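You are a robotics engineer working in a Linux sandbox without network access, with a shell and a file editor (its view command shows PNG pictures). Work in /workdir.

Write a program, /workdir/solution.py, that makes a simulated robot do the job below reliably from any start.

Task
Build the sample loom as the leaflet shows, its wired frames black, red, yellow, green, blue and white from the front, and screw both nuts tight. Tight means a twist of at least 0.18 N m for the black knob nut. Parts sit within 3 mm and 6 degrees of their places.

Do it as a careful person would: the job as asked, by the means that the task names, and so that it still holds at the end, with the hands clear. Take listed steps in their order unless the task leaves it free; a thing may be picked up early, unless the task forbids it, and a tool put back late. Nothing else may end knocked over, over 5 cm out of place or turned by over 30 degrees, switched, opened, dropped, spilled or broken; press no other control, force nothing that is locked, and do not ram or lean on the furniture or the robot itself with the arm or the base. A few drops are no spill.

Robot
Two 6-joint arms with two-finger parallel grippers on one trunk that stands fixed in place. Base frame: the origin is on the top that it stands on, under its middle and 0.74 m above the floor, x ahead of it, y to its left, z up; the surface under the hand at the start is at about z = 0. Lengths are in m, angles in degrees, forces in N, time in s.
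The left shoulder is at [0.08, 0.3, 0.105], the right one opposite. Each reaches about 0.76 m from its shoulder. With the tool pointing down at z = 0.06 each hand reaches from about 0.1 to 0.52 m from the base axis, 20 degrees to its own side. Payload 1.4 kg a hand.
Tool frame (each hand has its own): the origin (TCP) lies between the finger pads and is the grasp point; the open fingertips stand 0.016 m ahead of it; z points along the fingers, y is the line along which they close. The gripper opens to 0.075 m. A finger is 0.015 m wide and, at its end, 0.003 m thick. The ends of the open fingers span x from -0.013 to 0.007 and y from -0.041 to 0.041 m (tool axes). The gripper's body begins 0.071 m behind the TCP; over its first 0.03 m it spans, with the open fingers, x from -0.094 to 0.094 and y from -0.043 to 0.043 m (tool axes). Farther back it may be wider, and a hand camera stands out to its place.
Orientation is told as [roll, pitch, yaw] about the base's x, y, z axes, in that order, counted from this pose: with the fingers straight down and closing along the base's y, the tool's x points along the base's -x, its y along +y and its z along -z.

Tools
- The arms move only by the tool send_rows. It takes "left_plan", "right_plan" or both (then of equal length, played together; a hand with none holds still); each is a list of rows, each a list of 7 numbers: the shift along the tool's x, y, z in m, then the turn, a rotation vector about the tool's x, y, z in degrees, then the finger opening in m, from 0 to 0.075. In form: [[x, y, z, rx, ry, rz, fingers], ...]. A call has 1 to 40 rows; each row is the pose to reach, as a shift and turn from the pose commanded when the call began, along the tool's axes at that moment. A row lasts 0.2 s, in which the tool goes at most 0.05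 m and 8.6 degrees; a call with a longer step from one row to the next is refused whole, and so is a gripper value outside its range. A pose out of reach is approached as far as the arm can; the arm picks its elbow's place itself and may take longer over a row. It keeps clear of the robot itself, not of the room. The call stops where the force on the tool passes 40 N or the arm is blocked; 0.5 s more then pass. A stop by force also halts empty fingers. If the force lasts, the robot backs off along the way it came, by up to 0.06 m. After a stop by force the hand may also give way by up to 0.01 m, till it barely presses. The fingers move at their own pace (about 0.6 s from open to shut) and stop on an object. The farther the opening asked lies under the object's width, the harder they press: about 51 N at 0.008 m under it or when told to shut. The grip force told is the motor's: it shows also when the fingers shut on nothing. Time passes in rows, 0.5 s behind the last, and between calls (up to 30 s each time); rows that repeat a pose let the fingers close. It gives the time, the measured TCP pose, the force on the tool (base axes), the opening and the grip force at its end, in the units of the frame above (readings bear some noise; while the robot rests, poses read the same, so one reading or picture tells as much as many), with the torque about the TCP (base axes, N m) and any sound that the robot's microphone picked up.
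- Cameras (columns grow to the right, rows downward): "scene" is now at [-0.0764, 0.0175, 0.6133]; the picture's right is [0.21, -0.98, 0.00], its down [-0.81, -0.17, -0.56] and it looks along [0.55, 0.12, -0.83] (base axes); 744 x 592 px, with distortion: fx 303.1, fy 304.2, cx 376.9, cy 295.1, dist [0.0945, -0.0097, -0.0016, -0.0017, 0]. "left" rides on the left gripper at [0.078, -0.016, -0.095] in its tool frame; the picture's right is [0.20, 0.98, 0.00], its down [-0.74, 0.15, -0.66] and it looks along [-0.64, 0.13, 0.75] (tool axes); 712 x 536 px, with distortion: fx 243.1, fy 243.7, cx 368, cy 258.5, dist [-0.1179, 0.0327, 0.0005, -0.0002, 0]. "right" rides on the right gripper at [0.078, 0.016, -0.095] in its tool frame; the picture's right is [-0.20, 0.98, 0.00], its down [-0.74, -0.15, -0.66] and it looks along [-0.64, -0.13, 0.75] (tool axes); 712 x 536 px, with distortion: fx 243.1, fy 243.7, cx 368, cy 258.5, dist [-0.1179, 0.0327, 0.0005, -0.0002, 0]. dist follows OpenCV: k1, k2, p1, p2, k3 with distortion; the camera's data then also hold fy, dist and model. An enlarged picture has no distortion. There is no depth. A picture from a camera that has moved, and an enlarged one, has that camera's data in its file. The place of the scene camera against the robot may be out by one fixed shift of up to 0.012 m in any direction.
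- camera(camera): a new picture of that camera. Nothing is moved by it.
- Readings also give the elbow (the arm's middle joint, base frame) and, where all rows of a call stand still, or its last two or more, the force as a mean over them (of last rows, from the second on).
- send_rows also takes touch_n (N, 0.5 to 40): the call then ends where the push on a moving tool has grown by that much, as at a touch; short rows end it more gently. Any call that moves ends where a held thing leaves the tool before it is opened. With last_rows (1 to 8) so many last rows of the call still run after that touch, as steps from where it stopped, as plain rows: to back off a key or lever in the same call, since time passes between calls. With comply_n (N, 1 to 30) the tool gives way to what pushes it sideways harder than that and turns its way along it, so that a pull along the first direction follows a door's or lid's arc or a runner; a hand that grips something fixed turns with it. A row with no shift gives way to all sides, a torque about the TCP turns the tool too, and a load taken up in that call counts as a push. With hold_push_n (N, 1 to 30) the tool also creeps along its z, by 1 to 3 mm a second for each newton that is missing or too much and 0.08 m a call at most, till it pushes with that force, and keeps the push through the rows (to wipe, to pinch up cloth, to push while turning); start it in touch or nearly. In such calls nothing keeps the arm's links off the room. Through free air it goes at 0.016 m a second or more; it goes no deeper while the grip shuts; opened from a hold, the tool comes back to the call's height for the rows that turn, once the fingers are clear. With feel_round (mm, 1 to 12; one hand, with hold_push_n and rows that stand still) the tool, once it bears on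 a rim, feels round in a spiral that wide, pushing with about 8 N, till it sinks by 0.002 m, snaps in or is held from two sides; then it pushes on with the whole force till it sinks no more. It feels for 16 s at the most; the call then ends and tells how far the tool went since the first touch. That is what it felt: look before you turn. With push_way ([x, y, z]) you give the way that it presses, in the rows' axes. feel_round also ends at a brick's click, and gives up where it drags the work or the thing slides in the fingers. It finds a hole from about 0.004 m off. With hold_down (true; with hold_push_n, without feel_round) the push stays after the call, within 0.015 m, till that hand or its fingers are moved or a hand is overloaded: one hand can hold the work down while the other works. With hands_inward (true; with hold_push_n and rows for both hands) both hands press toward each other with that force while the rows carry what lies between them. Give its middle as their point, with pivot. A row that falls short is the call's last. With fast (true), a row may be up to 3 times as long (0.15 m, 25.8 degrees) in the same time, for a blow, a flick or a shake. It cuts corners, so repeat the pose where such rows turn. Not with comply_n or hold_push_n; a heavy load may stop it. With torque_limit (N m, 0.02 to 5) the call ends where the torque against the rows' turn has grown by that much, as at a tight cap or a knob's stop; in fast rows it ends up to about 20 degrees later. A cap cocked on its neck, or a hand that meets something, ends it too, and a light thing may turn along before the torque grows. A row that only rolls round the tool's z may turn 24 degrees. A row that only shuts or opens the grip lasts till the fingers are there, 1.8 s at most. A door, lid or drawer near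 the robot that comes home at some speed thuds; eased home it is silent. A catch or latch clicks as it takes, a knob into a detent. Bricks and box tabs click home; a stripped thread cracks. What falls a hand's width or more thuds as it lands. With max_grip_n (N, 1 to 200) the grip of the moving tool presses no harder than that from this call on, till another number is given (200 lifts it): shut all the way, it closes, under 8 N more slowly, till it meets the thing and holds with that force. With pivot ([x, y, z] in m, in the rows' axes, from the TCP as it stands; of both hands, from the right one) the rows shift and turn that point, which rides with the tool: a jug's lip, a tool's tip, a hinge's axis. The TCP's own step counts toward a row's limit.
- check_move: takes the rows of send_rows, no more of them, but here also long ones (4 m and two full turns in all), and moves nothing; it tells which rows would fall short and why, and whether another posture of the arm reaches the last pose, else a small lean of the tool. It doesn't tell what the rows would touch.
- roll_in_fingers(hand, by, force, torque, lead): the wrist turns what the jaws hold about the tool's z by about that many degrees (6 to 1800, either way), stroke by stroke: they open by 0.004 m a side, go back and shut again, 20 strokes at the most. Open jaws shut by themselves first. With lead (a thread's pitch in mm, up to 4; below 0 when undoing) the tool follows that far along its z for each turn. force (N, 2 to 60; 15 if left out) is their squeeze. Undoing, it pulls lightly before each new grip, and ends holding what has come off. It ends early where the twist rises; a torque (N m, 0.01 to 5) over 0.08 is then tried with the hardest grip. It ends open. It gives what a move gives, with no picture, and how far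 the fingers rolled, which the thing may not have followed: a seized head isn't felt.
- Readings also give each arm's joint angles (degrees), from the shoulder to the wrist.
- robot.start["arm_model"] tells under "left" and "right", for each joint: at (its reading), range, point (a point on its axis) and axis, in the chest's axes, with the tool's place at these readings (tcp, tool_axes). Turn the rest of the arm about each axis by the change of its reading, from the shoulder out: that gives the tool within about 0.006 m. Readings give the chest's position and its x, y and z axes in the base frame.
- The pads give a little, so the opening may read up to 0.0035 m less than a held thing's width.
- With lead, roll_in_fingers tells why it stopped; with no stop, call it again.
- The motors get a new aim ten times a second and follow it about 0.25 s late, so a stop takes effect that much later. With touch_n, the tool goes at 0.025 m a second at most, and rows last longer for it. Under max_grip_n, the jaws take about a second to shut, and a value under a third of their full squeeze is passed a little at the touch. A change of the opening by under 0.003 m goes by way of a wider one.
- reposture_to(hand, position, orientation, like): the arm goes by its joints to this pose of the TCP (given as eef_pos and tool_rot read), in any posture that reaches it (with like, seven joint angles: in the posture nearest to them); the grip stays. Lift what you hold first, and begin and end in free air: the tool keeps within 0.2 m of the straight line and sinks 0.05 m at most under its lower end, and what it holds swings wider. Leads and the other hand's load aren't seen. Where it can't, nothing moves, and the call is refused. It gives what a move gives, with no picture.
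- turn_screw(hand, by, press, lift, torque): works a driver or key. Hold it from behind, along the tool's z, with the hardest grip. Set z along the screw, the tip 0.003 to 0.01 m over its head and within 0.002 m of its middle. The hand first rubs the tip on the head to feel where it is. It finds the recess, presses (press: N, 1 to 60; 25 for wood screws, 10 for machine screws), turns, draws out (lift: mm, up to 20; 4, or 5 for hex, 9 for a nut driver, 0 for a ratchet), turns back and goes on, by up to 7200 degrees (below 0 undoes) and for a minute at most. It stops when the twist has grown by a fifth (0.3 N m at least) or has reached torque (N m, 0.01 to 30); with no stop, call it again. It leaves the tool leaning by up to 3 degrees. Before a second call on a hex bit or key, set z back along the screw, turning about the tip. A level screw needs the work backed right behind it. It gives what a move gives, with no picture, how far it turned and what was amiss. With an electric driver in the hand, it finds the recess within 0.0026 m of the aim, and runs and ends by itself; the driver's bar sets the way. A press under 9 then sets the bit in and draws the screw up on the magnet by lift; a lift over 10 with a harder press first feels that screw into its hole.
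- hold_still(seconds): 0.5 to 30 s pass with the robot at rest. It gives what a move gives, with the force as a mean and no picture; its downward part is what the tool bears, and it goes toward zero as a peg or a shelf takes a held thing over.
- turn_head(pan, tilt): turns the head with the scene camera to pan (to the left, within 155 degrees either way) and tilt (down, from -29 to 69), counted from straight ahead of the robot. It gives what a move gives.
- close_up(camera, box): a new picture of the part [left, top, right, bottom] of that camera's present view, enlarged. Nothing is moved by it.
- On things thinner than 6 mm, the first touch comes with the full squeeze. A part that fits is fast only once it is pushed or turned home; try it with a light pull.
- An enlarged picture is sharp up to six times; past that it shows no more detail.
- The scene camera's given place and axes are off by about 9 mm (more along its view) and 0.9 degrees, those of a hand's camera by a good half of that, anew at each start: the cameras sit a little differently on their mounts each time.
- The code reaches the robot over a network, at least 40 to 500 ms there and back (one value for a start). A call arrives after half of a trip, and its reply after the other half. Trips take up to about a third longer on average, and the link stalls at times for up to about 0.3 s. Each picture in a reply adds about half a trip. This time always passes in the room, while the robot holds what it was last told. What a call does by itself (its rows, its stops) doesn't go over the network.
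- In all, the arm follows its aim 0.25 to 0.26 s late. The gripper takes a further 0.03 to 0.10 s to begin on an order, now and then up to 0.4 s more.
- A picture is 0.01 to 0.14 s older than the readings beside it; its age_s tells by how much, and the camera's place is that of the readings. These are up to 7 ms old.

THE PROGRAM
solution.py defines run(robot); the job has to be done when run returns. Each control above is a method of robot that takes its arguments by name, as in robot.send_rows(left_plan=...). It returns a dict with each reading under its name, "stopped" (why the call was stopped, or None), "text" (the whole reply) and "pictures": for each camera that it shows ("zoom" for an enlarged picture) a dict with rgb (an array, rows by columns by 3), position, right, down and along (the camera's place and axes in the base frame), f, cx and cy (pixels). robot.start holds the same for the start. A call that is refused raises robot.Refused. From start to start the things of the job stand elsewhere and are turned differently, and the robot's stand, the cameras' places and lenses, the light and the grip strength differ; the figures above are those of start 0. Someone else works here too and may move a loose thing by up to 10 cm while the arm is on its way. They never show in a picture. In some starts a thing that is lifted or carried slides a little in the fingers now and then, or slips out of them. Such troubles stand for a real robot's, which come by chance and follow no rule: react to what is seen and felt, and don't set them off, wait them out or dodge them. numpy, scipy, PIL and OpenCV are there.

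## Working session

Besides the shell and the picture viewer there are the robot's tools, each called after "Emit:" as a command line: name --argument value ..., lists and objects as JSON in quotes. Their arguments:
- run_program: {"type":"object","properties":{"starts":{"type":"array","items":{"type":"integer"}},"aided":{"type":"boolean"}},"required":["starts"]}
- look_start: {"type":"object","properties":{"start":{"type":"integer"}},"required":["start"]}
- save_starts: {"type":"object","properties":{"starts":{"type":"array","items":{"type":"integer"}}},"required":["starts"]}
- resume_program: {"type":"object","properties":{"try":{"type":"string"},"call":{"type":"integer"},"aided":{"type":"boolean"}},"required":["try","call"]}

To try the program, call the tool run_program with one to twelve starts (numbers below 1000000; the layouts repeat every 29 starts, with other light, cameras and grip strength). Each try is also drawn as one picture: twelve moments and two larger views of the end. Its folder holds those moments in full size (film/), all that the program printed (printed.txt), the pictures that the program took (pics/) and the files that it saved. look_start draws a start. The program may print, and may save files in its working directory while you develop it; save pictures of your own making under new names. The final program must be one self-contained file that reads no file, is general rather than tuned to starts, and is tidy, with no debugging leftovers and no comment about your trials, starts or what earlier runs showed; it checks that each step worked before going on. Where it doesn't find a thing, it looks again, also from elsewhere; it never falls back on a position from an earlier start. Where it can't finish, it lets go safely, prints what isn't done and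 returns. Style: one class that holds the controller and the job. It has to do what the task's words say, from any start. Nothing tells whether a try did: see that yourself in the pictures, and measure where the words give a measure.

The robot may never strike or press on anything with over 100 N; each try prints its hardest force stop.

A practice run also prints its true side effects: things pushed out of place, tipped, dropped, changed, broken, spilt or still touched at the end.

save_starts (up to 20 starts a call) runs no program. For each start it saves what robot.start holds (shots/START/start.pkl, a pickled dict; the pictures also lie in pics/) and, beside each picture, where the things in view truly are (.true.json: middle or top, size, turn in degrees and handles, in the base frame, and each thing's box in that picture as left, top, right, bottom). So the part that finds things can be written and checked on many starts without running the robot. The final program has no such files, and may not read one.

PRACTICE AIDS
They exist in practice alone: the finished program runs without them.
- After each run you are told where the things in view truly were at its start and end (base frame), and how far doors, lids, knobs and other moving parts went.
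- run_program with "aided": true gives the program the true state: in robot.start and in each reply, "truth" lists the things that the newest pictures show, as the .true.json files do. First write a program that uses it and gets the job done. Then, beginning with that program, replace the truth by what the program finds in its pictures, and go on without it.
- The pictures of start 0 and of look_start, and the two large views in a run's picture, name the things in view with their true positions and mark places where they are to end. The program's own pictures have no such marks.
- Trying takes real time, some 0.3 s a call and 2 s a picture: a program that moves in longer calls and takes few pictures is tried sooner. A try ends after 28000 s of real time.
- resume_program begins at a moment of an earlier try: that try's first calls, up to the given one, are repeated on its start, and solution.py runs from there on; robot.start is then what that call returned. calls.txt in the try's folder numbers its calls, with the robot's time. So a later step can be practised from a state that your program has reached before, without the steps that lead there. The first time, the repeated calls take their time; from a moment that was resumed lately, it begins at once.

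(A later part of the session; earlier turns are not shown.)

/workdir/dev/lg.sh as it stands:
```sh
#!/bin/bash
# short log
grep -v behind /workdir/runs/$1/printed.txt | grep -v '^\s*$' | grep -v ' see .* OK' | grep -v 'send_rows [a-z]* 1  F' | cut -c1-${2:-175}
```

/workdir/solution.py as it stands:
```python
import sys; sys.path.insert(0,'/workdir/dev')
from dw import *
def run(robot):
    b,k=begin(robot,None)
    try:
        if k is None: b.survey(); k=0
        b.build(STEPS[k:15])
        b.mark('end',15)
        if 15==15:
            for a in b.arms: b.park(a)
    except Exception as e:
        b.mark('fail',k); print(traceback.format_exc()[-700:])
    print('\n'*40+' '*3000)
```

Emit:
run_program --starts '[1,2,3,5,7,13,14,24]'

```text
start 1: the program ran to its end; ended at 1069 s after 636 calls; force stops 2, the hardest at 40 N; side effects: none; picture: runs/019_start1/film.png
truly, at the start (base frame, m): loom base middle [0.376, 0.225, 0.078], turned -91.0 degrees; loom side frame middle [0.367, 0.652, 0.058], turned -88.0 degrees; loom side frame middle [0.36, 0.547, 0.058], turned -92.0 degrees; red heddle shaft middle [0.457, 0.008, 0.047], turned -90.0 degrees; yellow heddle shaft middle [0.352, 0.008, 0.047], turned -90.0 degrees; green heddle shaft middle [0.492, 0.008, 0.047], turned -90.0 degrees; blue heddle shaft middle [0.422, 0.008, 0.047], turned -90.0 degrees; black reed middle [0.527, 0.008, 0.047], turned -90.0 degrees; white raddle middle [0.387, 0.008, 0.047], turned -90.0 degrees; purple warp beam middle [0.282, -0.043, 0.016], turned -88.0 degrees; bare cloth beam middle [0.224, -0.018, 0.016], turned 86.0 degrees; cross bar middle [0.305, 0.466, 0.008], turned 0.0 degrees; cross bar middle [0.213, 0.507, 0.008],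 turned -2.0 degrees; top rail middle [0.178, 0.408, 0.006], turned -173.0 degrees; black knob nut middle [0.326, 0.389, 0.008], turned -89.0 degrees; black knob nut middle [0.475, 0.469, 0.008], turned -84.0 degrees
truly, at the end (base frame, m): loom base middle [0.376, 0.225, 0.078], turned -91.0 degrees; loom side frame middle [0.378, 0.297, 0.074], turned -91.0 degrees; loom side frame middle [0.374, 0.154, 0.074], turned -91.0 degrees; red heddle shaft middle [0.352, 0.226, 0.087], turned -91.0 degrees; yellow heddle shaft middle [0.368, 0.225, 0.087], turned -91.0 degrees; green heddle shaft middle [0.384, 0.225, 0.087], turned -91.0 degrees; blue heddle shaft middle [0.4, 0.225, 0.087], turned -91.0 degrees; black reed middle [0.334, 0.227, 0.087], turned -91.0 degrees; white raddle middle [0.418, 0.225, 0.087], turned -91.0 degrees; purple warp beam middle [0.456, 0.224, 0.051], turned -91.0 degrees; bare cloth beam middle [0.296, 0.226, 0.051], turned 89.0 degrees; cross bar middle [0.265, 0.228, 0.068], turned -91.0 degrees; cross bar middle [0.487, 0.223, 0.068], turned 89.0 degrees; top rail middle [0.178, 0.408, 0.006], turned -173.0 degrees; black knob nut middle [0.326, 0.389, 0.008], turned -89.0 degrees; black knob nut middle [0.475, 0.469, 0.008], turned -84.0 degrees

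start 2: the program ran to its end; ended at 1693 s after 992 calls; force stops 0; side effects: none; picture: runs/019_start2/film.png
truly, at the start (base frame, m): loom base middle [0.389, 0.135, 0.078], turned -93.0 degrees; loom side frame middle [0.335, 0.551, 0.058], turned -88.0 degrees; loom side frame middle [0.355, 0.472, 0.064], turned -90.0 degrees; red heddle shaft middle [0.458, -0.092, 0.047], turned -90.0 degrees; yellow heddle shaft middle [0.353, -0.092, 0.047], turned -90.0 degrees; green heddle shaft middle [0.493, -0.092, 0.047], turned -90.0 degrees; blue heddle shaft middle [0.423, -0.092, 0.047], turned -90.0 degrees; black reed middle [0.528, -0.092, 0.047], turned -90.0 degrees; white raddle middle [0.388, -0.092, 0.047], turned -90.0 degrees; purple warp beam middle [0.153, -0.154, 0.016], turned 3.0 degrees; bare cloth beam middle [0.168, 0.067, 0.016], turned -90.0 degrees; cross bar middle [0.298, 0.366, 0.008], turned 1.0 degrees; cross bar middle [0.247, 0.419, 0.008], turned 2.0 degrees; top rail middle [0.319, 0.307, 0.006], turned 2.0 degrees; black knob nut middle [0.487, 0.322, 0.008], turned -94.0 degrees; black knob nut middle [0.413, 0.412, 0.008], turned -97.0 degrees
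truly, at the end (base frame, m): loom base middle [0.361, 0.109, 0.078], turned -93.0 degrees; loom side frame middle [0.365, 0.181, 0.074], turned -93.0 degrees; loom side frame middle [0.358, 0.039, 0.074], turned -93.0 degrees; red heddle shaft middle [0.337, 0.112, 0.087], turned -93.0 degrees; yellow heddle shaft middle [0.353, 0.111, 0.087], turned -93.0 degrees; green heddle shaft middle [0.369, 0.11, 0.087], turned -93.0 degrees; blue heddle shaft middle [0.385, 0.109, 0.087], turned -93.0 degrees; black reed middle [0.32, 0.112, 0.087], turned -93.0 degrees; white raddle middle [0.403, 0.108, 0.087], turned -93.0 degrees; bare cloth beam middle [0.281, 0.114, 0.051], turned -93.0 degrees; cross bar middle [0.472, 0.104, 0.068], turned -93.0 degrees; cross bar middle [0.251, 0.116, 0.068], turned -93.0 degrees; top rail middle [0.361, 0.109, 0.137], turned -93.0 degrees; black knob nut middle [0.355, 0.009, 0.157], turned 153.0 degrees; black knob nut middle [0.413, 0.412, 0.008], turned -97.0 degrees; red merino t-shirt middle [0.364, -0.507, 0.023], its own corners (two of the hem, then the upper outer ends) [[0.275, -0.527, 0.002], [0.345, -0.586, 0.015], [0.419, -0.595, 0.011], [0.329, -0.406, 0.001]], the middle of its top edge [0.471, -0.54, 0.014], 24% lying open

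start 3: the program ran to its end; ended at 1191 s after 784 calls; force stops 0; side effects: loom nut1 is still touched; picture: runs/019_start3/film.png
truly, at the start (base frame, m): loom base middle [0.38, -0.057, 0.078], turned -94.0 degrees; loom side frame middle [0.355, 0.324, 0.064], turned -90.0 degrees; loom side frame middle [0.355, 0.272, 0.064], turned -90.0 degrees; red heddle shaft middle [0.457, -0.292, 0.047], turned -90.0 degrees; yellow heddle shaft middle [0.352, -0.292, 0.047], turned -90.0 degrees; green heddle shaft middle [0.492, -0.292, 0.047], turned -90.0 degrees; blue heddle shaft middle [0.422, -0.292, 0.047], turned -90.0 degrees; black reed middle [0.527, -0.292, 0.047], turned -90.0 degrees; white raddle middle [0.387, -0.292, 0.047], turned -90.0 degrees; purple warp beam middle [0.296, -0.394, 0.016], turned 97.0 degrees; bare cloth beam middle [0.15, -0.349, 0.016], turned 80.0 degrees; cross bar middle [0.159, -0.104, 0.008], turned -52.0 degrees; cross bar middle [0.263, 0.182, 0.008], turned 10.0 degrees; top rail middle [0.305, 0.114, 0.006], turned 3.0 degrees; black knob nut middle [0.399, 0.202, 0.008], turned -108.0 degrees; black knob nut middle [0.462, 0.132, 0.008], turned -78.0 degrees
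truly, at the end (base frame, m): loom base middle [0.382, -0.006, 0.078], turned -94.0 degrees; loom side frame middle [0.378, -0.077, 0.074], turned -94.0 degrees; loom side frame middle [0.388, 0.07, 0.074], turned -94.0 degrees; red heddle shaft middle [0.359, -0.003, 0.088], turned -94.0 degrees; yellow heddle shaft middle [0.375, -0.004, 0.088], turned -94.0 degrees; green heddle shaft middle [0.391, -0.004, 0.088], turned -94.0 degrees; blue heddle shaft middle [0.407, -0.005, 0.088], turned -94.0 degrees; black reed middle [0.341, -0.002, 0.088], turned -94.0 degrees; white raddle middle [0.425, -0.007, 0.088], turned -94.0 degrees; purple warp beam middle [0.462, -0.009, 0.051], turned -94.0 degrees; bare cloth beam middle [0.303, 0.001, 0.051], turned -94.0 degrees; cross bar middle [0.494, -0.009, 0.068], turned -94.0 degrees; cross bar middle [0.272, 0.006, 0.068], turned -94.0 degrees; top rail middle [0.382, -0.007, 0.137], turned 86.0 degrees; black knob nut middle [0.376, -0.107, 0.151], turned -87.0 degrees; black knob nut middle [0.393, 0.045, 0.179], turned 16.0 degrees

start 5: the program ran to its end; ended at 587 s after 345 calls; force stops 0; side effects: loom bar0 is still touched; picture: runs/019_start5/film.png
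truly, at the start (base frame, m): loom base middle [0.365, 0.225, 0.078], turned -89.0 degrees; loom side frame middle [0.355, 0.624, 0.064], turned -90.0 degrees; loom side frame middle [0.355, 0.572, 0.064], turned -90.0 degrees; red heddle shaft middle [0.457, 0.008, 0.047], turned -90.0 degrees; yellow heddle shaft middle [0.352, 0.008, 0.047], turned -90.0 degrees; green heddle shaft middle [0.492, 0.008, 0.047], turned -90.0 degrees; blue heddle shaft middle [0.422, 0.008, 0.047], turned -90.0 degrees; black reed middle [0.527, 0.008, 0.047], turned -90.0 degrees; white raddle middle [0.387, 0.008, 0.047], turned -90.0 degrees; purple warp beam middle [0.276, -0.146, 0.016], turned -19.0 degrees; bare cloth beam middle [0.164, 0.092, 0.016], turned 101.0 degrees; cross bar middle [0.149, 0.453, 0.008], turned -175.0 degrees; cross bar middle [0.223, 0.513, 0.008], turned -12.0 degrees; top rail middle [0.339, 0.391, 0.006], turned 5.0 degrees; black knob nut middle [0.405, 0.469, 0.008], turned 13.0 degrees; black knob nut middle [0.471, 0.522, 0.008], turned -89.0 degrees
truly, at the end (base frame, m): loom base middle [0.365, 0.225, 0.078], turned -89.0 degrees; loom side frame middle [0.364, 0.296, 0.074], turned -89.0 degrees; loom side frame middle [0.367, 0.154, 0.074], turned -89.0 degrees; red heddle shaft middle [0.457, 0.008, 0.047], turned -90.0 degrees; yellow heddle shaft middle [0.352, 0.008, 0.047], turned -90.0 degrees; green heddle shaft middle [0.492, 0.008, 0.047], turned -90.0 degrees; blue heddle shaft middle [0.422, 0.008, 0.047], turned -90.0 degrees; black reed middle [0.527, 0.008, 0.047], turned -90.0 degrees; white raddle middle [0.387, 0.008, 0.047], turned -90.0 degrees; purple warp beam middle [0.445, 0.227, 0.051], turned -89.0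 degrees; bare cloth beam middle [0.285, 0.223, 0.051], turned 91.0 degrees; cross bar middle [0.477, 0.228, 0.101], turned 91.0 degrees; cross bar middle [0.477, 0.227, 0.068], turned -89.0 degrees; top rail middle [0.339, 0.391, 0.006], turned 5.0 degrees; black knob nut middle [0.405, 0.469, 0.008], turned 13.0 degrees; black knob nut middle [0.471, 0.522, 0.008], turned -89.0 degrees

start 7: the program ran to its end; ended at 1004 s after 754 calls; force stops 0; side effects: loom blue is still touched; picture: runs/019_start7/film.png
truly, at the start (base frame, m): loom base middle [0.385, 0.03, 0.078], turned -93.0 degrees; loom side frame middle [0.355, 0.424, 0.064], turned -90.0 degrees; loom side frame middle [0.355, 0.372, 0.064], turned -90.0 degrees; red heddle shaft middle [0.457, -0.192, 0.047], turned -90.0 degrees; yellow heddle shaft middle [0.352, -0.192, 0.047], turned -90.0 degrees; green heddle shaft middle [0.492, -0.192, 0.047], turned -90.0 degrees; blue heddle shaft middle [0.422, -0.192, 0.047], turned -90.0 degrees; black reed middle [0.527, -0.192, 0.047], turned -90.0 degrees; white raddle middle [0.387, -0.192, 0.047], turned -90.0 degrees; purple warp beam middle [0.164, 0.067, 0.016], turned 97.0 degrees; bare cloth beam middle [0.22, -0.178, 0.016], turned -168.0 degrees; cross bar middle [0.279, 0.28, 0.008], turned 2.0 degrees; cross bar middle [0.291, 0.328, 0.008], turned -3.0 degrees; top rail middle [0.231, 0.203, 0.006], turned 7.0 degrees; black knob nut middle [0.414, 0.285, 0.008], turned -93.0 degrees; black knob nut middle [0.51, 0.29, 0.008], turned 68.0 degrees
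truly, at the end (base frame, m): loom base middle [0.385, 0.03, 0.078], turned -93.0 degrees; loom side frame middle [0.382, -0.042, 0.074], turned -93.0 degrees; loom side frame middle [0.389, 0.101, 0.074], turned -93.0 degrees; red heddle shaft middle [0.457, -0.192, 0.047], turned -90.0 degrees; yellow heddle shaft middle [0.352, -0.192, 0.047], turned -90.0 degrees; green heddle shaft middle [0.492, -0.192, 0.047], turned -90.0 degrees; blue heddle shaft middle [0.415, 0.027, 0.197], turned -94.0 degrees; black reed middle [0.527, -0.192, 0.047], turned -90.0 degrees; white raddle middle [0.428, 0.027, 0.087], turned -93.0 degrees; purple warp beam middle [0.466, 0.025, 0.051], turned 87.0 degrees; bare cloth beam middle [0.306, 0.033, 0.051], turned -93.0 degrees; cross bar middle [0.275, 0.036, 0.068], turned -93.0 degrees; cross bar middle [0.497, 0.023, 0.068], turned -93.0 degrees; top rail middle [0.231, 0.203, 0.006], turned 7.0 degrees; black knob nut middle [0.414, 0.285, 0.008], turned -93.0 degrees; black knob nut middle [0.51, 0.29, 0.008], turned 68.0 degrees

start 13: the program ran to its end; ended at 493 s after 289 calls; force stops 0; side effects: none; picture: runs/019_start13/film.png
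truly, at the start (base frame, m): loom base middle [0.342, 0.146, 0.078], turned -91.0 degrees; loom side frame middle [0.334, 0.551, 0.058], turned -87.0 degrees; loom side frame middle [0.355, 0.472, 0.064], turned -90.0 degrees; red heddle shaft middle [0.457, -0.092, 0.047], turned -90.0 degrees; yellow heddle shaft middle [0.352, -0.092, 0.047], turned -90.0 degrees; green heddle shaft middle [0.492, -0.092, 0.047], turned -90.0 degrees; blue heddle shaft middle [0.422, -0.092, 0.047], turned -90.0 degrees; black reed middle [0.527, -0.092, 0.047], turned -90.0 degrees; white raddle middle [0.387, -0.092, 0.047], turned -90.0 degrees; purple warp beam middle [0.66, -0.047, 0.016], turned -81.0 degrees; bare cloth beam middle [0.132, -0.102, 0.016], turned 134.0 degrees; cross bar middle [0.266, 0.371, 0.008], turned -1.0 degrees; cross bar middle [0.226, 0.412, 0.008], turned -177.0 degrees; top rail middle [0.34, 0.307, 0.006], turned 0.0 degrees; black knob nut middle [0.409, 0.406, 0.008], turned 5.0 degrees; black knob nut middle [0.433, 0.358, 0.008], turned -91.0 degrees
truly, at the end (base frame, m): loom base middle [0.342, 0.146, 0.078], turned -91.0 degrees; loom side frame middle [0.343, 0.218, 0.074], turned -91.0 degrees; loom side frame middle [0.341, 0.075, 0.074], turned -91.0 degrees; red heddle shaft middle [0.457, -0.092, 0.047], turned -90.0 degrees; yellow heddle shaft middle [0.352, -0.092, 0.047], turned -90.0 degrees; green heddle shaft middle [0.492, -0.092, 0.047], turned -90.0 degrees; blue heddle shaft middle [0.422, -0.092, 0.047], turned -90.0 degrees; black reed middle [0.527, -0.092, 0.047], turned -90.0 degrees; white raddle middle [0.387, -0.092, 0.047], turned -90.0 degrees; purple warp beam middle [0.422, 0.145, 0.051], turned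 -91.0 degrees; bare cloth beam middle [0.262, 0.147, 0.051], turned 89.0 degrees; cross bar middle [0.266, 0.371, 0.008], turned -1.0 degrees; cross bar middle [0.226, 0.412, 0.008], turned -177.0 degrees; top rail middle [0.34, 0.307, 0.006], turned 0.0 degrees; black knob nut middle [0.409, 0.406, 0.008], turned 5.0 degrees; black knob nut middle [0.433, 0.358, 0.008], turned -91.0 degrees

start 14: the program ran to its end; ended at 1326 s after 843 calls; force stops 0; side effects: none; picture: runs/019_start14/film.png
truly, at the start (base frame, m): loom base middle [0.349, 0.25, 0.078], turned -88.0 degrees; loom side frame middle [0.33, 0.652, 0.058], turned -93.0 degrees; loom side frame middle [0.355, 0.572, 0.064], turned -90.0 degrees; red heddle shaft middle [0.457, 0.008, 0.047], turned -90.0 degrees; yellow heddle shaft middle [0.352, 0.008, 0.047], turned -90.0 degrees; green heddle shaft middle [0.492, 0.008, 0.047], turned -90.0 degrees; blue heddle shaft middle [0.422, 0.008, 0.047], turned -90.0 degrees; black reed middle [0.527, 0.008, 0.047], turned -90.0 degrees; white raddle middle [0.387, 0.008, 0.047], turned -90.0 degrees; purple warp beam middle [0.29, -0.059, 0.016], turned 75.0 degrees; bare cloth beam middle [0.139, 0.07, 0.016], turned -169.0 degrees; cross bar middle [0.31, 0.479, 0.008], turned 1.0 degrees; cross bar middle [0.106, 0.468, 0.008], turned 12.0 degrees; top rail middle [0.341, 0.415, 0.006], turned -2.0 degrees; black knob nut middle [0.38, 0.522, 0.008], turned -4.0 degrees; black knob nut middle [0.445, 0.509, 0.008], turned -64.0 degrees
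truly, at the end (base frame, m): loom base middle [0.35, 0.249, 0.078], turned -88.0 degrees; loom side frame middle [0.348, 0.32, 0.074], turned -88.0 degrees; loom side frame middle [0.352, 0.178, 0.074], turned -88.0 degrees; red heddle shaft middle [0.326, 0.248, 0.087], turned -88.0 degrees; yellow heddle shaft middle [0.342, 0.249, 0.087], turned -89.0 degrees; green heddle shaft middle [0.358, 0.25, 0.087], turned -89.0 degrees; blue heddle shaft middle [0.374, 0.249, 0.087], turned -89.0 degrees; black reed middle [0.308, 0.247, 0.087], turned -89.0 degrees; white raddle middle [0.392, 0.251, 0.087], turned -89.0 degrees; purple warp beam middle [0.429, 0.251, 0.051], turned 92.0 degrees; bare cloth beam middle [0.27, 0.246, 0.051], turned -89.0 degrees; cross bar middle [0.46, 0.252, 0.068], turned -89.0 degrees; cross bar middle [0.239, 0.245, 0.068], turned -88.0 degrees; top rail middle [0.35, 0.248, 0.137], turned -88.0 degrees; black knob nut middle [0.346, 0.35, 0.151], turned 30.0 degrees; black knob nut middle [0.353, 0.148, 0.151], turned -70.0 degrees

start 24: the program ran to its end; ended at 3 s after 1 calls; force stops 0; side effects: none; picture: runs/019_start24/film.png
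truly, at the start (base frame, m): loom base middle [0.374, 0.335, 0.078], turned -86.0 degrees; loom side frame middle [0.343, 0.752, 0.058], turned -90.0 degrees; loom side frame middle [0.355, 0.672, 0.064], turned -90.0 degrees; red heddle shaft middle [0.457, 0.108, 0.047], turned -90.0 degrees; yellow heddle shaft middle [0.352, 0.108, 0.047], turned -90.0 degrees; green heddle shaft middle [0.492, 0.108, 0.047], turned -90.0 degrees; blue heddle shaft middle [0.422, 0.108, 0.047], turned -90.0 degrees; black reed middle [0.527, 0.108, 0.047], turned -90.0 degrees; white raddle middle [0.387, 0.108, 0.047], turned -90.0 degrees; purple warp beam middle [0.29, 0.083, 0.016], turned -82.0 degrees; bare cloth beam middle [0.114, 0.133, 0.016], turned -138.0 degrees; cross bar middle [0.298, 0.566, 0.008], turned 1.0 degrees; cross bar middle [0.151, 0.631, 0.008], turned -175.0 degrees; top rail middle [0.301, 0.515, 0.006], turned 3.0 degrees; black knob nut middle [0.465, 0.515, 0.008], turned -117.0 degrees; black knob nut middle [0.498, 0.597, 0.008], turned -91.0 degrees
truly, at the end (base frame, m): loom base middle [0.374, 0.335, 0.078], turned -86.0 degrees; loom side frame middle [0.343, 0.752, 0.058], turned -90.0 degrees; loom side frame middle [0.355, 0.672, 0.064], turned -90.0 degrees; red heddle shaft middle [0.457, 0.108, 0.047], turned -90.0 degrees; yellow heddle shaft middle [0.352, 0.108, 0.047], turned -90.0 degrees; green heddle shaft middle [0.492, 0.108, 0.047], turned -90.0 degrees; blue heddle shaft middle [0.422, 0.108, 0.047], turned -90.0 degrees; black reed middle [0.527, 0.108, 0.047], turned -90.0 degrees; white raddle middle [0.387, 0.108, 0.047], turned -90.0 degrees; purple warp beam middle [0.29, 0.083, 0.016], turned -82.0 degrees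; bare cloth beam middle [0.114, 0.133, 0.016], turned -138.0 degrees; cross bar middle [0.298, 0.566, 0.008], turned 1.0 degrees; cross bar middle [0.151, 0.631, 0.008], turned -175.0 degrees; top rail middle [0.301, 0.515, 0.006], turned 3.0 degrees; black knob nut middle [0.465, 0.515, 0.008], turned -117.0 degrees; black knob nut middle [0.498, 0.597, 0.008], turned -91.0 degrees
```

```bash
cd /workdir; cat > dev/sb.sh <<'E'
#!/bin/bash
for d in /workdir/runs/$1_start${2:-*}; do echo "== $(basename $d)"; grep -E 'SETBACK|STOP|Error|Setback:|reach|sound|heard' $d/printed.txt | grep -v '^[a-z]*: ' | sed 's/F \[.*\] w/w/' | cut -c1-${3:-170} | head -${4:-12}; done
E
chmod +x dev/sb.sh; dev/sb.sh 019
```

```text
== 019_start1
  92  181.0 SETBACK side it does not go down
 231  392.8 SETBACK bar no free way for the arm
 511  883.5 SETBACK rail not found: rail
 540  944.8 SETBACK rail the fingers did not close on it
 554  962.2 SETBACK rail the fingers did not close on it
 571  983.1 SETBACK rail the fingers did not close on it
 586 1000.8 SETBACK rail the fingers did not close on it
 599 1015.5    . send_rows left 1  w 0.0 0.1 STOP stopped in row 1 (left hand): the force on the tool passed its limit at 40 N (the readings are from after the stop); the
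 601 1018.4 SETBACK rail the fingers did not close on it
 620 1049.8 SETBACK rail the fingers did not close on it
 634 1065.5    . send_rows left 1  w 0.0 0.0 STOP stopped in row 1 (left hand): the force on the tool passed its limit at 40 N (the readings are from after the stop); the
 636 1068.6 SETBACK rail the fingers did not close on it
== 019_start13
 164  255.5 SETBACK cloth it does not go down
 191  302.6    . send_rows left 5  w 0.0396 0.1  ('left hand out of reach, approached as far as the arm can', "row 4 (row 4: the arm would meet the robot's body; short by
 193  303.8    . send_rows left 3  w 0.0396 0.0  ('left hand out of reach, approached as far as the arm can', "row 2 (row 2: the arm would meet the robot's body; short by
 194  305.0    . send_rows left 3  w 0.0396 0.0  ('left hand out of reach, approached as far as the arm can', "row 2 (row 2: the arm would meet the robot's body; short by
 195  306.0    . send_rows left 3  w 0.0396 0.1  ('left hand out of reach, approached as far as the arm can', "row 2 (row 2: the arm would meet the robot's body; short by
 196  307.0    . send_rows left 3  w 0.0396 0.0  ('left hand out of reach, approached as far as the arm can', "row 2 (row 2: the arm would meet the robot's body; short by
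 197  308.0    . send_rows left 3  w 0.0396 0.0  ('left hand out of reach, approached as far as the arm can', "row 2 (row 2: the arm would meet the robot's body; short by
 198  309.0    . send_rows left 3  w 0.0396 0.0  ('left hand out of reach, approached as far as the arm can', "row 2 (row 2: the arm would meet the robot's body; short by
 199  310.0    . send_rows left 3  w 0.0396 0.1  ('left hand out of reach, approached as far as the arm can', "row 2 (row 2: the arm would meet the robot's body; short by
 202  313.7 SETBACK bar the fingers did not close on it
 208  332.6    . send_rows left 5  w 0.0401 0.1  ('left hand out of reach, approached as far as the arm can', "row 4 (row 4: the arm would meet the robot's body; short by
 210  333.8    . send_rows left 3  w 0.0401 0.1  ('left hand out of reach, approached as far as the arm can', "row 2 (row 2: the arm would meet the robot's body; short by
== 019_start14
  72  128.7 SETBACK side it is not where it was
  92  159.1    . send_rows left 36  w 0.0 40.6 STOP stopped in row 13 (left hand): the held thing left the tool; the commanded pose is now the measured one ("left joints 
  92  159.1 SETBACK side the arm was stopped on its way
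 108  181.6 SETBACK side no free way for the arm
== 019_start2
  29   93.7 SETBACK side no free way for the arm
 358  640.4 SETBACK green it does not lie in its seat
 373  676.8 SETBACK green no free way for the arm
 523  925.7 SETBACK black it does not go down
 549  961.0 SETBACK black it does not go down
 570  990.3 SETBACK black it does not go down
 708 1205.7 SETBACK nut the way is out of reach
 766 1289.5 SETBACK nut the way is out of reach
 785 1316.6 SETBACK nut the part does not show against the loom
 829 1379.1 SETBACK nut the way is out of reach
 893 1466.5 SETBACK nut the way is out of reach
 951 1547.9 SETBACK nut the way is out of reach
== 019_start24
   1    2.8    . send_rows left 8  w 0.075 0.0  ('left hand out of reach, approached as far as the arm can', 'row 7 (row 7: joint 4 at its end (1 is at the shoulder); sho
lib.Setback: the arm cannot rise
== 019_start3
  19   77.4 SETBACK side it is not where it was
 142  264.9    . send_rows right 7  w 0.0364 0.0  ('right hand out of reach, approached as far as the arm can', "row 6 (row 6: the arm would meet the robot's body; short 
 144  266.2    . send_rows right 3  w 0.0364 0.0  ('right hand out of reach, approached as far as the arm can', "row 2 (row 2: the arm would meet the robot's body; short 
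 145  267.3    . send_rows right 3  w 0.0364 0.0  ('right hand out of reach, approached as far as the arm can', "row 2 (row 2: the arm would meet the robot's body; short 
 146  268.3    . send_rows right 3  w 0.0364 0.0  ('right hand out of reach, approached as far as the arm can', "row 2 (row 2: the arm would meet the robot's body; short 
 147  269.4    . send_rows right 3  w 0.0364 0.1  ('right hand out of reach, approached as far as the arm can', "row 2 (row 2: the arm would meet the robot's body; short 
 148  270.4    . send_rows right 3  w 0.0364 0.1  ('right hand out of reach, approached as far as the arm can', "row 2 (row 2: the arm would meet the robot's body; short 
 149  271.5    . send_rows right 3  w 0.0364 0.0  ('right hand out of reach, approached as far as the arm can', "row 2 (row 2: the arm would meet the robot's body; short 
 150  272.6    . send_rows right 3  w 0.0364 0.0  ('right hand out of reach, approached as far as the arm can', "row 2 (row 2: the arm would meet the robot's body; short 
 745 1151.5 SETBACK nut the way is out of reach
 759 1167.9 SETBACK nut the part does not show against the loom
 763 1172.1 SETBACK nut the part does not show against the loom
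== 019_start5
  22   82.5 SETBACK side it is not between the fingers
  56  143.9 SETBACK side it is not where it was
  62  157.2 SETBACK side it is not where it was
  68  170.5 SETBACK side it is not where it was
 185  365.3 SETBACK bar it did not enter the notches
 204  388.7 SETBACK bar it does not lie in its seat
 241  439.4 SETBACK bar it does not lie in its seat
 274  485.9 SETBACK bar it does not lie in its seat
 297  526.5 SETBACK bar it did not enter the notches
 311  543.5 SETBACK bar it did not enter the notches
 327  563.3 SETBACK bar it did not enter the notches
 344  583.1 SETBACK bar it did not enter the notches
== 019_start7
  25   84.0 SETBACK side it slipped out of the fingers
  26   85.1    . send_rows left 34  w 0.0 42.2 STOP stopped in row 2 (left hand): the held thing left the tool; the commanded pose is now the measured one ("left joints a
  26   85.1 SETBACK side the arm was stopped on its way
  81  166.2 SETBACK side no free way for the arm
 227  388.0 SETBACK bar it did not enter the notches
 329  527.7 SETBACK white it does not go down
 375  577.8 SETBACK white it does not go down
 421  626.3 SETBACK white it does not go down
 470  682.2 SETBACK white it does not go down
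 543  777.9 SETBACK blue it did not enter the notches
 580  814.8 SETBACK blue it did not enter the notches
 609  844.9 SETBACK blue it did not enter the notches
```

```bash
cd /workdir/runs; grep -h -m1 STOP 019_start1/printed.txt | cut -c80-700;  grep -h -m1 STOP 019_start7/printed.txt | cut -c80-800; grep -h -m1 'out of reach,' 019_start13/printed.txt | cut -c80-900; grep -h -m1 'out of reach,' 019_start24/printed.txt | cut -c80-900; grep -h -m1 'out of reach,' 019_start3/printed.txt | cut -c80-900; cd ..; dev/lg.sh 019_start7 160 | sed -n 14,75p
```

```text
.0 0.1 STOP stopped in row 1 (left hand): the force on the tool passed its limit at 40 N (the readings are from after the stop); the commanded pose is now the measured one ("left joints allow a turn about the tool's z of", [130.0, -110.0]) ('stops so far', '1, the hardest at 40 N') ('stopped in row 1 (left hand)', 'the force on the tool passed its limit at 40 N (the readings are from after the stop); the commanded pose is now the measured one')
0 42.2 STOP stopped in row 2 (left hand): the held thing left the tool; the commanded pose is now the measured one ("left joints allow a turn about the tool's z of", [110.0, -140.0]) ('stopped in row 2 (left hand)', 'the held thing left the tool; the commanded pose is now the measured one')
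0396 0.1  ('left hand out of reach, approached as far as the arm can', "row 4 (row 4: the arm would meet the robot's body; short by 0.006 m and 0.0 degrees)") ("left joints allow a turn about the tool's z of", [90.0, 0.0])
0.075 0.0  ('left hand out of reach, approached as far as the arm can', 'row 7 (row 7: joint 4 at its end (1 is at the shoulder); short by 0.006 m and 1.0 degrees)') ("left joints allow a turn about the tool's z of", [40.0, -200.0])
.0364 0.0  ('right hand out of reach, approached as far as the arm can', "row 6 (row 6: the arm would meet the robot's body; short by 0.006 m and 0.0 degrees)") ("right joints allow a turn about the tool's z of", [0.0, -50.0])
   9   20.6   find rail True [243.87 210.76   5.97] -82.4
   9   20.6   find bar True [301.87 336.01   7.98] 87.7
   9   20.6   find bar True [290.7  287.98   7.98] -87.2
   9   20.6   find nut True [520.39 302.22   8.  ] -0.0
   9   20.6   find nut True [424.58 294.61   8.01] -0.0
   9   20.6   find stand False  
  10   46.4    . send_rows right 40  F [0.1, -1.4, -1.9] M [-0.02, -0.02, 0.05] w 0.0751 0.1  ("right joints allow a turn about the tool's z of", [120.0, -120.0
  11   47.8    . send_rows right 3  F [0.0, 0.5, 1.0] M [-0.02, -0.07, 0.02] w 0.0751 0.1  ("right joints allow a turn about the tool's z of", [120.0, -120.0])
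  13   57.6    . send_rows right 40  F [-0.1, -0.6, 0.6] M [0.04, 0.01, 0.01] w 0.0751 0.0  ("right joints allow a turn about the tool's z of", [120.0, -110.0])
  14   58.8    . send_rows right 2  F [-1.0, -3.5, 1.3] M [0.07, -0.02, -0.05] w 0.0751 0.1  ("right joints allow a turn about the tool's z of", [120.0, -110.0]
  15   67.6    . send_rows left 40  F [0.5, -0.8, 0.6] M [-0.01, 0.01, 0.0] w 0.0751 0.0  ("left joints allow a turn about the tool's z of", [120.0, -120.0])
  16   69.0    . send_rows left 3  F [0.7, -0.4, 1.1] M [-0.01, 0.04, -0.02] w 0.0751 0.0  ("left joints allow a turn about the tool's z of", [120.0, -120.0])
  17   69.0 MARK s0_1
  17   69.0 PICK side left cost 1.1 grip [ -5.16   0.   107.61] [ 0.57  0.   -0.82] [0. 1. 0.]
  18   76.0    . send_rows left 25  F [1.2, -0.5, 0.0] M [0.01, 0.0, 0.04] w 0.036 0.0  ("left joints allow a turn about the tool's z of", [110.0, -140.0])
  21   78.6   settled [0.2 0.0 -1.5 | -0.62 -0.54 -0.35]
  22   80.5    . send_rows left 6  F [-0.8, -0.6, 0.8] M [0.01, 0.02, -0.04] w 0.036 0.0  ("left joints allow a turn about the tool's z of", [110.0, -140.0])
  23   80.5   settled [-0.3 -0.7 0.5 | -0.20 0.08 -0.05]
  25   84.0    . send_rows left 6  F [0.9, -0.9, -0.1] M [0.0, -0.02, 0.02] w 0.0 41.6  ("left joints allow a turn about the tool's z of", [110.0, -140.0])
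  25   84.0 SETBACK side it slipped out of the fingers
side: it slipped out of the fingers
  25   84.0 MARK s0_2
  26   85.1    . send_rows left 34  F [-0.6, 0.0, 0.8] M [0.0, 0.03, 0.01] w 0.0 42.2 STOP stopped in row 2 (left hand): the held thing left the tool; the comma
  26   85.1 SETBACK side the arm was stopped on its way
side: the arm was stopped on its way
  26   85.1 MARK s0_3
  27   92.9    . send_rows left 35  F [0.3, 0.0, -0.5] M [0.02, 0.01, 0.01] w 0.0 41.9  ("left joints allow a turn about the tool's z of", [120.0, -120.0])
  28   93.8    . reposture_to left   F [2.0, -2.5, -1.7] M [0.04, 0.0, -0.01] w 0.0 41.9 
  31   93.8   find stand False  
  31   93.8   find side True [355.35 371.32   3.75] -0.1
  31   93.8 PICK side left cost 1.3 grip [ -5.16   0.   107.61] [ 0.57  0.   -0.82] [0. 1. 0.]
  32  103.2    . send_rows left 30  F [0.9, 0.3, 1.3] M [-0.01, -0.02, -0.03] w 0.036 0.1  ("left joints allow a turn about the tool's z of", [100.0, -150.0])
  33  103.2   settled [-0.3 -1.8 -0.6 | -0.94 -0.85 -0.30]
  34  105.9    . send_rows left 6  F [0.1, 0.1, 1.5] M [-0.03, 0.05, -0.04] w 0.036 0.1  ("left joints allow a turn about the tool's z of", [100.0, -150.0])
  36  107.3   settled [0.1 -0.5 0.4 | 0.04 0.13 0.11]
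  38  110.6    . send_rows left 7  F [0.7, 0.9, -1.6] M [-0.02, 0.01, 0.04] w 0.0115 53.9  ("left joints allow a turn about the tool's z of", [100.0, -150.0])
  40  119.0    . send_rows left 35  F [0.8, 0.4, 0.7] M [0.03, 0.0, 0.0] w 0.0115 53.9  ("left joints allow a turn about the tool's z of", [170.0, -70.0])
  43  119.0  at [-2.7 2.7 26.7 | -5.26 0.61 -0.27] +- [0.2 0.1 0.1 | 0.05 0.10 0.04] in hand [0.7 -0.1 1.8 | 0.15 0.56 -0.08]
  50  127.5   settled [-0.0 0.5 -2.5 | 0.03 0.41 0.12]
  52  127.5  at [-3.3 -2.8 20.1 | -6.67 4.31 0.23] +- [0.2 0.1 0.1 | 0.05 0.10 0.04] in hand [0.7 -0.1 1.8 | 0.08 0.74 -0.09]
  59  135.1   settled [0.2 0.4 -2.0 | 0.20 0.11 0.10]
  60  139.2    . send_rows left 17  F [-3.2, 3.2, -1.9] M [-0.06, -0.02, -0.05] w 0.0115 54.5  ("left joints allow a turn about the tool's z of", [170.0, -70.0]
  62  139.2  at [-0.3 0.5 9.4 | -2.32 4.46 -0.19] +- [0.2 0.1 0.1 | 0.04 0.09 0.04] in hand [0.7 -0.1 1.8 | -0.01 0.68 -0.05]
  63  142.5    . send_rows left 7  F [1.2, -1.2, 3.1] M [0.09, 0.3, 0.04] w 0.0115 54.0  ("left joints allow a turn about the tool's z of", [170.0, -70.0])
  65  142.5  at [0.3 -0.4 0.1 | -0.57 0.16 -0.28] +- [0.2 0.1 0.1 | 0.06 0.10 0.04] in hand [0.7 0.1 1.9 | -0.40 0.62 -0.18]
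  67  147.2    . send_rows left 8  F [-1.7, 2.0, -1.3] M [-0.04, -0.01, -0.04] w 0.0265 0.0  ("left joints allow a turn about the tool's z of", [170.0, -70.0])
  69  147.2  lies side [0.4 -71.2 15.9 | -0.02 0.14 -0.19]
  69  147.2 MARK s1_4
  69  147.2 PICK side left cost 0.9 grip [ -3.8    0.   108.08] [ 0.42  0.   -0.91] [0. 1. 0.]
  70  155.1    . send_rows left 27  F [1.6, -0.4, 0.0] M [0.02, -0.03, 0.05] w 0.0355 0.0  ("left joints allow a turn about the tool's z of", [110.0, -140.0])
  74  158.5   settled [1.9 -0.2 0.5 | -0.03 -0.63 -0.27]
  75  160.6    . send_rows left 7  F [-0.7, -0.3, 0.9] M [-0.02, 0.03, 0.0] w 0.0355 0.1  ("left joints allow a turn about the tool's z of", [110.0, -140.0])
  78  162.9   settled [-0.2 -0.3 0.3 | -0.11 0.23 -0.04]
  80  166.2    . send_rows left 7  F [-0.5, -0.2, -2.6] M [0.0, -0.05, -0.01] w 0.0117 53.6  ("left joints allow a turn about the tool's z of", [110.0, -140.0])
  81  166.2 SETBACK side no free way for the arm
side: no free way for the arm
  81  166.2 MARK s1_5
  82  177.2    . send_rows left 33  F [0.1, 0.3, 0.0] M [0.01, 0.01, -0.03] w 0.0115 54.4  ("left joints allow a turn about the tool's z of", [160.0, -80.0])
  85  177.2  at [-6.0 -0.7 27.4 | 7.12 2.17 0.09] +- [0.2 0.1 0.1 | 0.04 0.09 0.04] in hand [-2.9 -0.0 -2.6 | -0.20 -1.37 -0.17]
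  90  183.7   settled [0.4 0.1 -0.1 | -0.56 -0.24 0.10]
  92  183.7  at [-1.0 3.3 23.6 | 6.32 3.71 0.05] +- [0.2 0.0 0.1 | 0.04 0.09 0.03] in hand [-2.8 -0.0 -2.7 | -0.21 -1.46 -0.14]
  93  186.0   settled [0.7 -0.5 0.1 | -0.58 -0.20 -0.08]
```

```bash
cd /workdir; ls; ls src dev; wc -l src/*.py; cat dev/go.py; cat dev/dw.py; cat dev/lg.sh dev/sb.sh dev/build.py
```

```text
dev
pics
runs
shots
solution.py
src
start0
dev:
__pycache__
a.png
a1.png
a2.png
b.png
ba.py
build.py
dims.pkl
dl.py
dv.py
dw.py
f1.py
f2.py
f3.py
f4.py
f5.py
fing.pkl
g1.py
g2.py
g3.py
go.py
h1.py
h2.py
k0.py
lg.sh
lib.py
m0.png
m1.py
m12.png
m18.png
m2.py
m24.png
m3.py
m4.py
m6.png
mont.py
n1.py
p1.py
p2.py
p3.py
pm.py
reach.py
s1.py
s2.py
sb.sh
summ.py
t1.py
vt.py

src:
a_geometry.py
b_solids.py
c_kit.py
d_vision.py
e_search.py
f1_grips.py
f2_paths.py
g_robot.py
h_look.py
i_plan.py
j_job.py
  192 src/a_geometry.py
  123 src/b_solids.py
  168 src/c_kit.py
  253 src/d_vision.py
   93 src/e_search.py
   53 src/f1_grips.py
   70 src/f2_paths.py
  314 src/g_robot.py
  123 src/h_look.py
   63 src/i_plan.py
  309 src/j_job.py
 1761 total
import sys
res=sys.argv[1] if len(sys.argv)>1 and sys.argv[1]!='-' else None
until=int(sys.argv[2]) if len(sys.argv)>2 else 15
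open('/workdir/solution.py','w').write(f'''import sys; sys.path.insert(0,'/workdir/dev')
from dw import *
def run(robot):
    b,k=begin(robot,{('/workdir/runs/'+res) if res else None!r})
    try:
        if k is None: b.survey(); k=0
        b.build(STEPS[k:{until}])
        b.mark('end',{until})
        if {until}==15:
            for a in b.arms: b.park(a)
    except Exception as e:
        b.mark('fail',k); print(traceback.format_exc()[-700:])
    print('\\n'*40+' '*3000)
''')
if res:
    sys.path.insert(0,'/workdir/dev'); from dw import *
    print('call',load('/workdir/runs/'+res)[1]['n'])
"""development wrapper: logs, overlays, state"""
import sys; sys.path.insert(0,'/workdir/dev')
from dv import *
import io, traceback, glob
DUMP=True
class Counted:
    def __init__(s,robot,n=0): s.r,s.n,s.start,s.Refused,s.truth=robot,n,robot.start,robot.Refused,None
    def __getattr__(s,name):
        f=getattr(s.r,name)
        def g(**k):
            s.n+=1
            r=f(**k)
            if r.get('truth'): s.truth=r['truth']
            return r
        return g
class P(pickle.Pickler):
    def __init__(s,f,b): super().__init__(f); s.keys={id(v):k for k,v in b.kit.items()}; s.b=b; s.l={id(v.image) for v in b.lenses.values()}|{id(v.blurred) for v in b.lenses.values()}
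    def persistent_id(s,o):
        if id(o) in s.keys: return ('kit',s.keys[id(o)])
        if o is s.b.kit: return ('allkit',0)
        if o is s.b.robot: return ('none',0)
        if id(o) in s.l: return ('none',0)
_KIT=None
class UP(pickle.Unpickler):
    def persistent_load(s,p):
        global _KIT
        if _KIT is None: _KIT=make_kit()
        return _KIT[p[1]] if p[0]=='kit' else _KIT if p[0]=='allkit' else None
def dump(b,extra,path):
    with open(path,'wb') as f: P(f,b).dump((b,extra))
def load(path):
    with open(path,'rb') as f: b,e=UP(f).load()
    if isinstance(e,dict) and 'shot' in e: e['shot'].image=e['shot'].image.astype('f4')
    return b,e
def f6(v): return '['+' '.join('%.1f'%x for x in v[:3]*1000)+' | '+' '.join('%.2f'%x for x in v[3:]/DEG)+']'
class Dev(LoomBuilder):
    def log(s,*a): print('%4d %6.1f'%(s.robot.n,s.reply.get('t',0)),*a,flush=True)
    def call(s,control,**k):
        r=super().call(control,**k)
        s.reply=r={a:v for a,v in r.items() if a not in('pictures','truth')}
        h=k.get('hand') or ('left' if 'left_plan' in k else 'right')
        arm=s.arms[h=='right']
        rows=k.get(h+'_plan')
        s.log('   .',control,h,len(rows) if rows else '', {a:v for a,v in k.items() if a not in('left_plan','right_plan','hand','position','orientation')} or '','F',r[h+'_wrist_force'],'M',r[h+'_ft_torque'],'w',r[h+'_grip_width'],r[h+'_gripper_force'],'STOP '+str(r['stopped']) if r['stopped'] else '',*[(a,v) for a,v in r.items() if a not in s.usual and 'mean' not in a and a not in('text','stopped')])
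        return r
    def send(s,arm,poses,**k):
        ok=super().send(arm,poses,**k)
        s.log('      behind',joint_angles(arm.hand,arm.aim)-arm.read)
        return ok
    def see(s,shot,targets,enough=0.3,**k):
        names='+'.join(t.name for t in targets); s.seen=getattr(s,'seen',0)+1
        tag='%04d_%d_%s_%s'%(s.robot.n,s.seen%10,shot.camera.name,names)
        if DUMP and isinstance(s.robot,Counted):
            os.makedirs('dbg',exist_ok=True)
            sh=SimpleNamespace(**vars(shot)); sh.image=shot.image.astype('u1'); sh.blurred={}
            dump(s,dict(shot=sh,targets=targets,enough=enough),'dbg/'+tag+'.pkl')
        before=[inverse(place_of(shot.camera))@place_of(t) for t in targets]; res={}
        real=lib.fit
        def spy(*a,**k): res['r']=real(*a,**k); return res['r']
        lib.fit=spy; t0=time.process_time()
        try: ok=super().see(shot,targets,enough,**k)
        finally: lib.fit=real
        r=res.get('r')
        s.log('  see',shot.camera.name,names,'OK' if ok else 'FAIL',None if r is None else 'score %.2f sup %.2f n %d'%(r.score,r.support,r.count),f6(gap(before[0],inverse(place_of(shot.camera))@place_of(targets[0]))),'cpu %.1f'%(time.process_time()-t0))
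        if DUMP and isinstance(s.robot,Counted):
            try: Image.fromarray(draw(shot,targets,s.scenery())).save('dbg/'+tag+'.jpg',quality=90)
            except Exception as e: print('draw',e)
        return ok
    def find(s,body,views,any_turn=False):
        ok=super().find(body,views,any_turn)
        s.log('  find',body.name,ok,body.T[:3,3]*1000 if ok else '', '%.1f'%heading(body.T) if ok else '')
        return ok
    def pick(s,job):
        s.log('PICK',job.part.name,job.arm.hand,'cost %.1f'%job.cost,'grip',job.hold[:3,3]*1000,job.hold[:3,2],job.hold[:3,1])
        return super().pick(job)
    def watch(s,job):
        r=super().watch(job)
        T=place_of(job.part)@job.turn
        s.log(' at',f6(gap(s.seat_of(job),T)),'+-',f6(s.doubt(job.part,s.base,T)),'in hand',f6(gap(job.grip,inverse(job.part.T))))
        return r
    def settle(s,arm,goal,focus,tolerance):
        super().settle(arm,goal,focus,tolerance)
        s.log('  settled',f6(gap(goal,arm.tool.T@focus)))
    def fit_part(s,name,seat):
        i=[k for k,(n,T) in enumerate(STEPS) if n==name and np.allclose(T,seat)][0]; s.count=getattr(s,'count',0)+1
        s.mark('s%d_%d'%(i,s.count),i)
        try: return super().fit_part(name,seat)
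        except Setback as e: s.log('SETBACK',name,e); raise
    def twist(s,job):
        r=super().twist(job); s.log('  twist %.2f'%r); return r
    def look_at(s,arm,part):
        r=super().look_at(arm,part)
        if part.parent is s.base: s.log(' lies',part.name,f6(gap(pose(),part.T)))
        return r
    def mark(s,label,extra=None):
        s.log('MARK',label)
        if isinstance(s.robot,Counted): dump(s,dict(n=s.robot.n,extra=extra),'state_%s.pkl'%label)
def begin(robot,resume=None):
    if resume:
        b,e=load(resume); b.robot=Counted(robot,e['n']); b.sense({a:v for a,v in robot.start.items() if a not in('pictures','truth')})
        return b,e['extra']
    c=Counted(robot); b=Dev(c); b.usual=set(robot.start); b.reply={a:v for a,v in b.reply.items() if a not in('pictures','truth')}
    return b,None
#!/bin/bash
# short log
grep -v behind /workdir/runs/$1/printed.txt | grep -v '^\s*$' | grep -v ' see .* OK' | grep -v 'send_rows [a-z]* 1  F' | cut -c1-${2:-175}
#!/bin/bash
for d in /workdir/runs/$1_start${2:-*}; do echo "== $(basename $d)"; grep -E 'SETBACK|STOP|Error|Setback:|reach|sound|heard' $d/printed.txt | grep -v '^[a-z]*: ' | sed 's/F \[.*\] w/w/' | cut -c1-${3:-170} | head -${4:-12}; done
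import glob,sys
src=''.join(open(f).read() for f in sorted(glob.glob('/workdir/src/*.py')))
open('/workdir/dev/lib.py','w').write(src)
```

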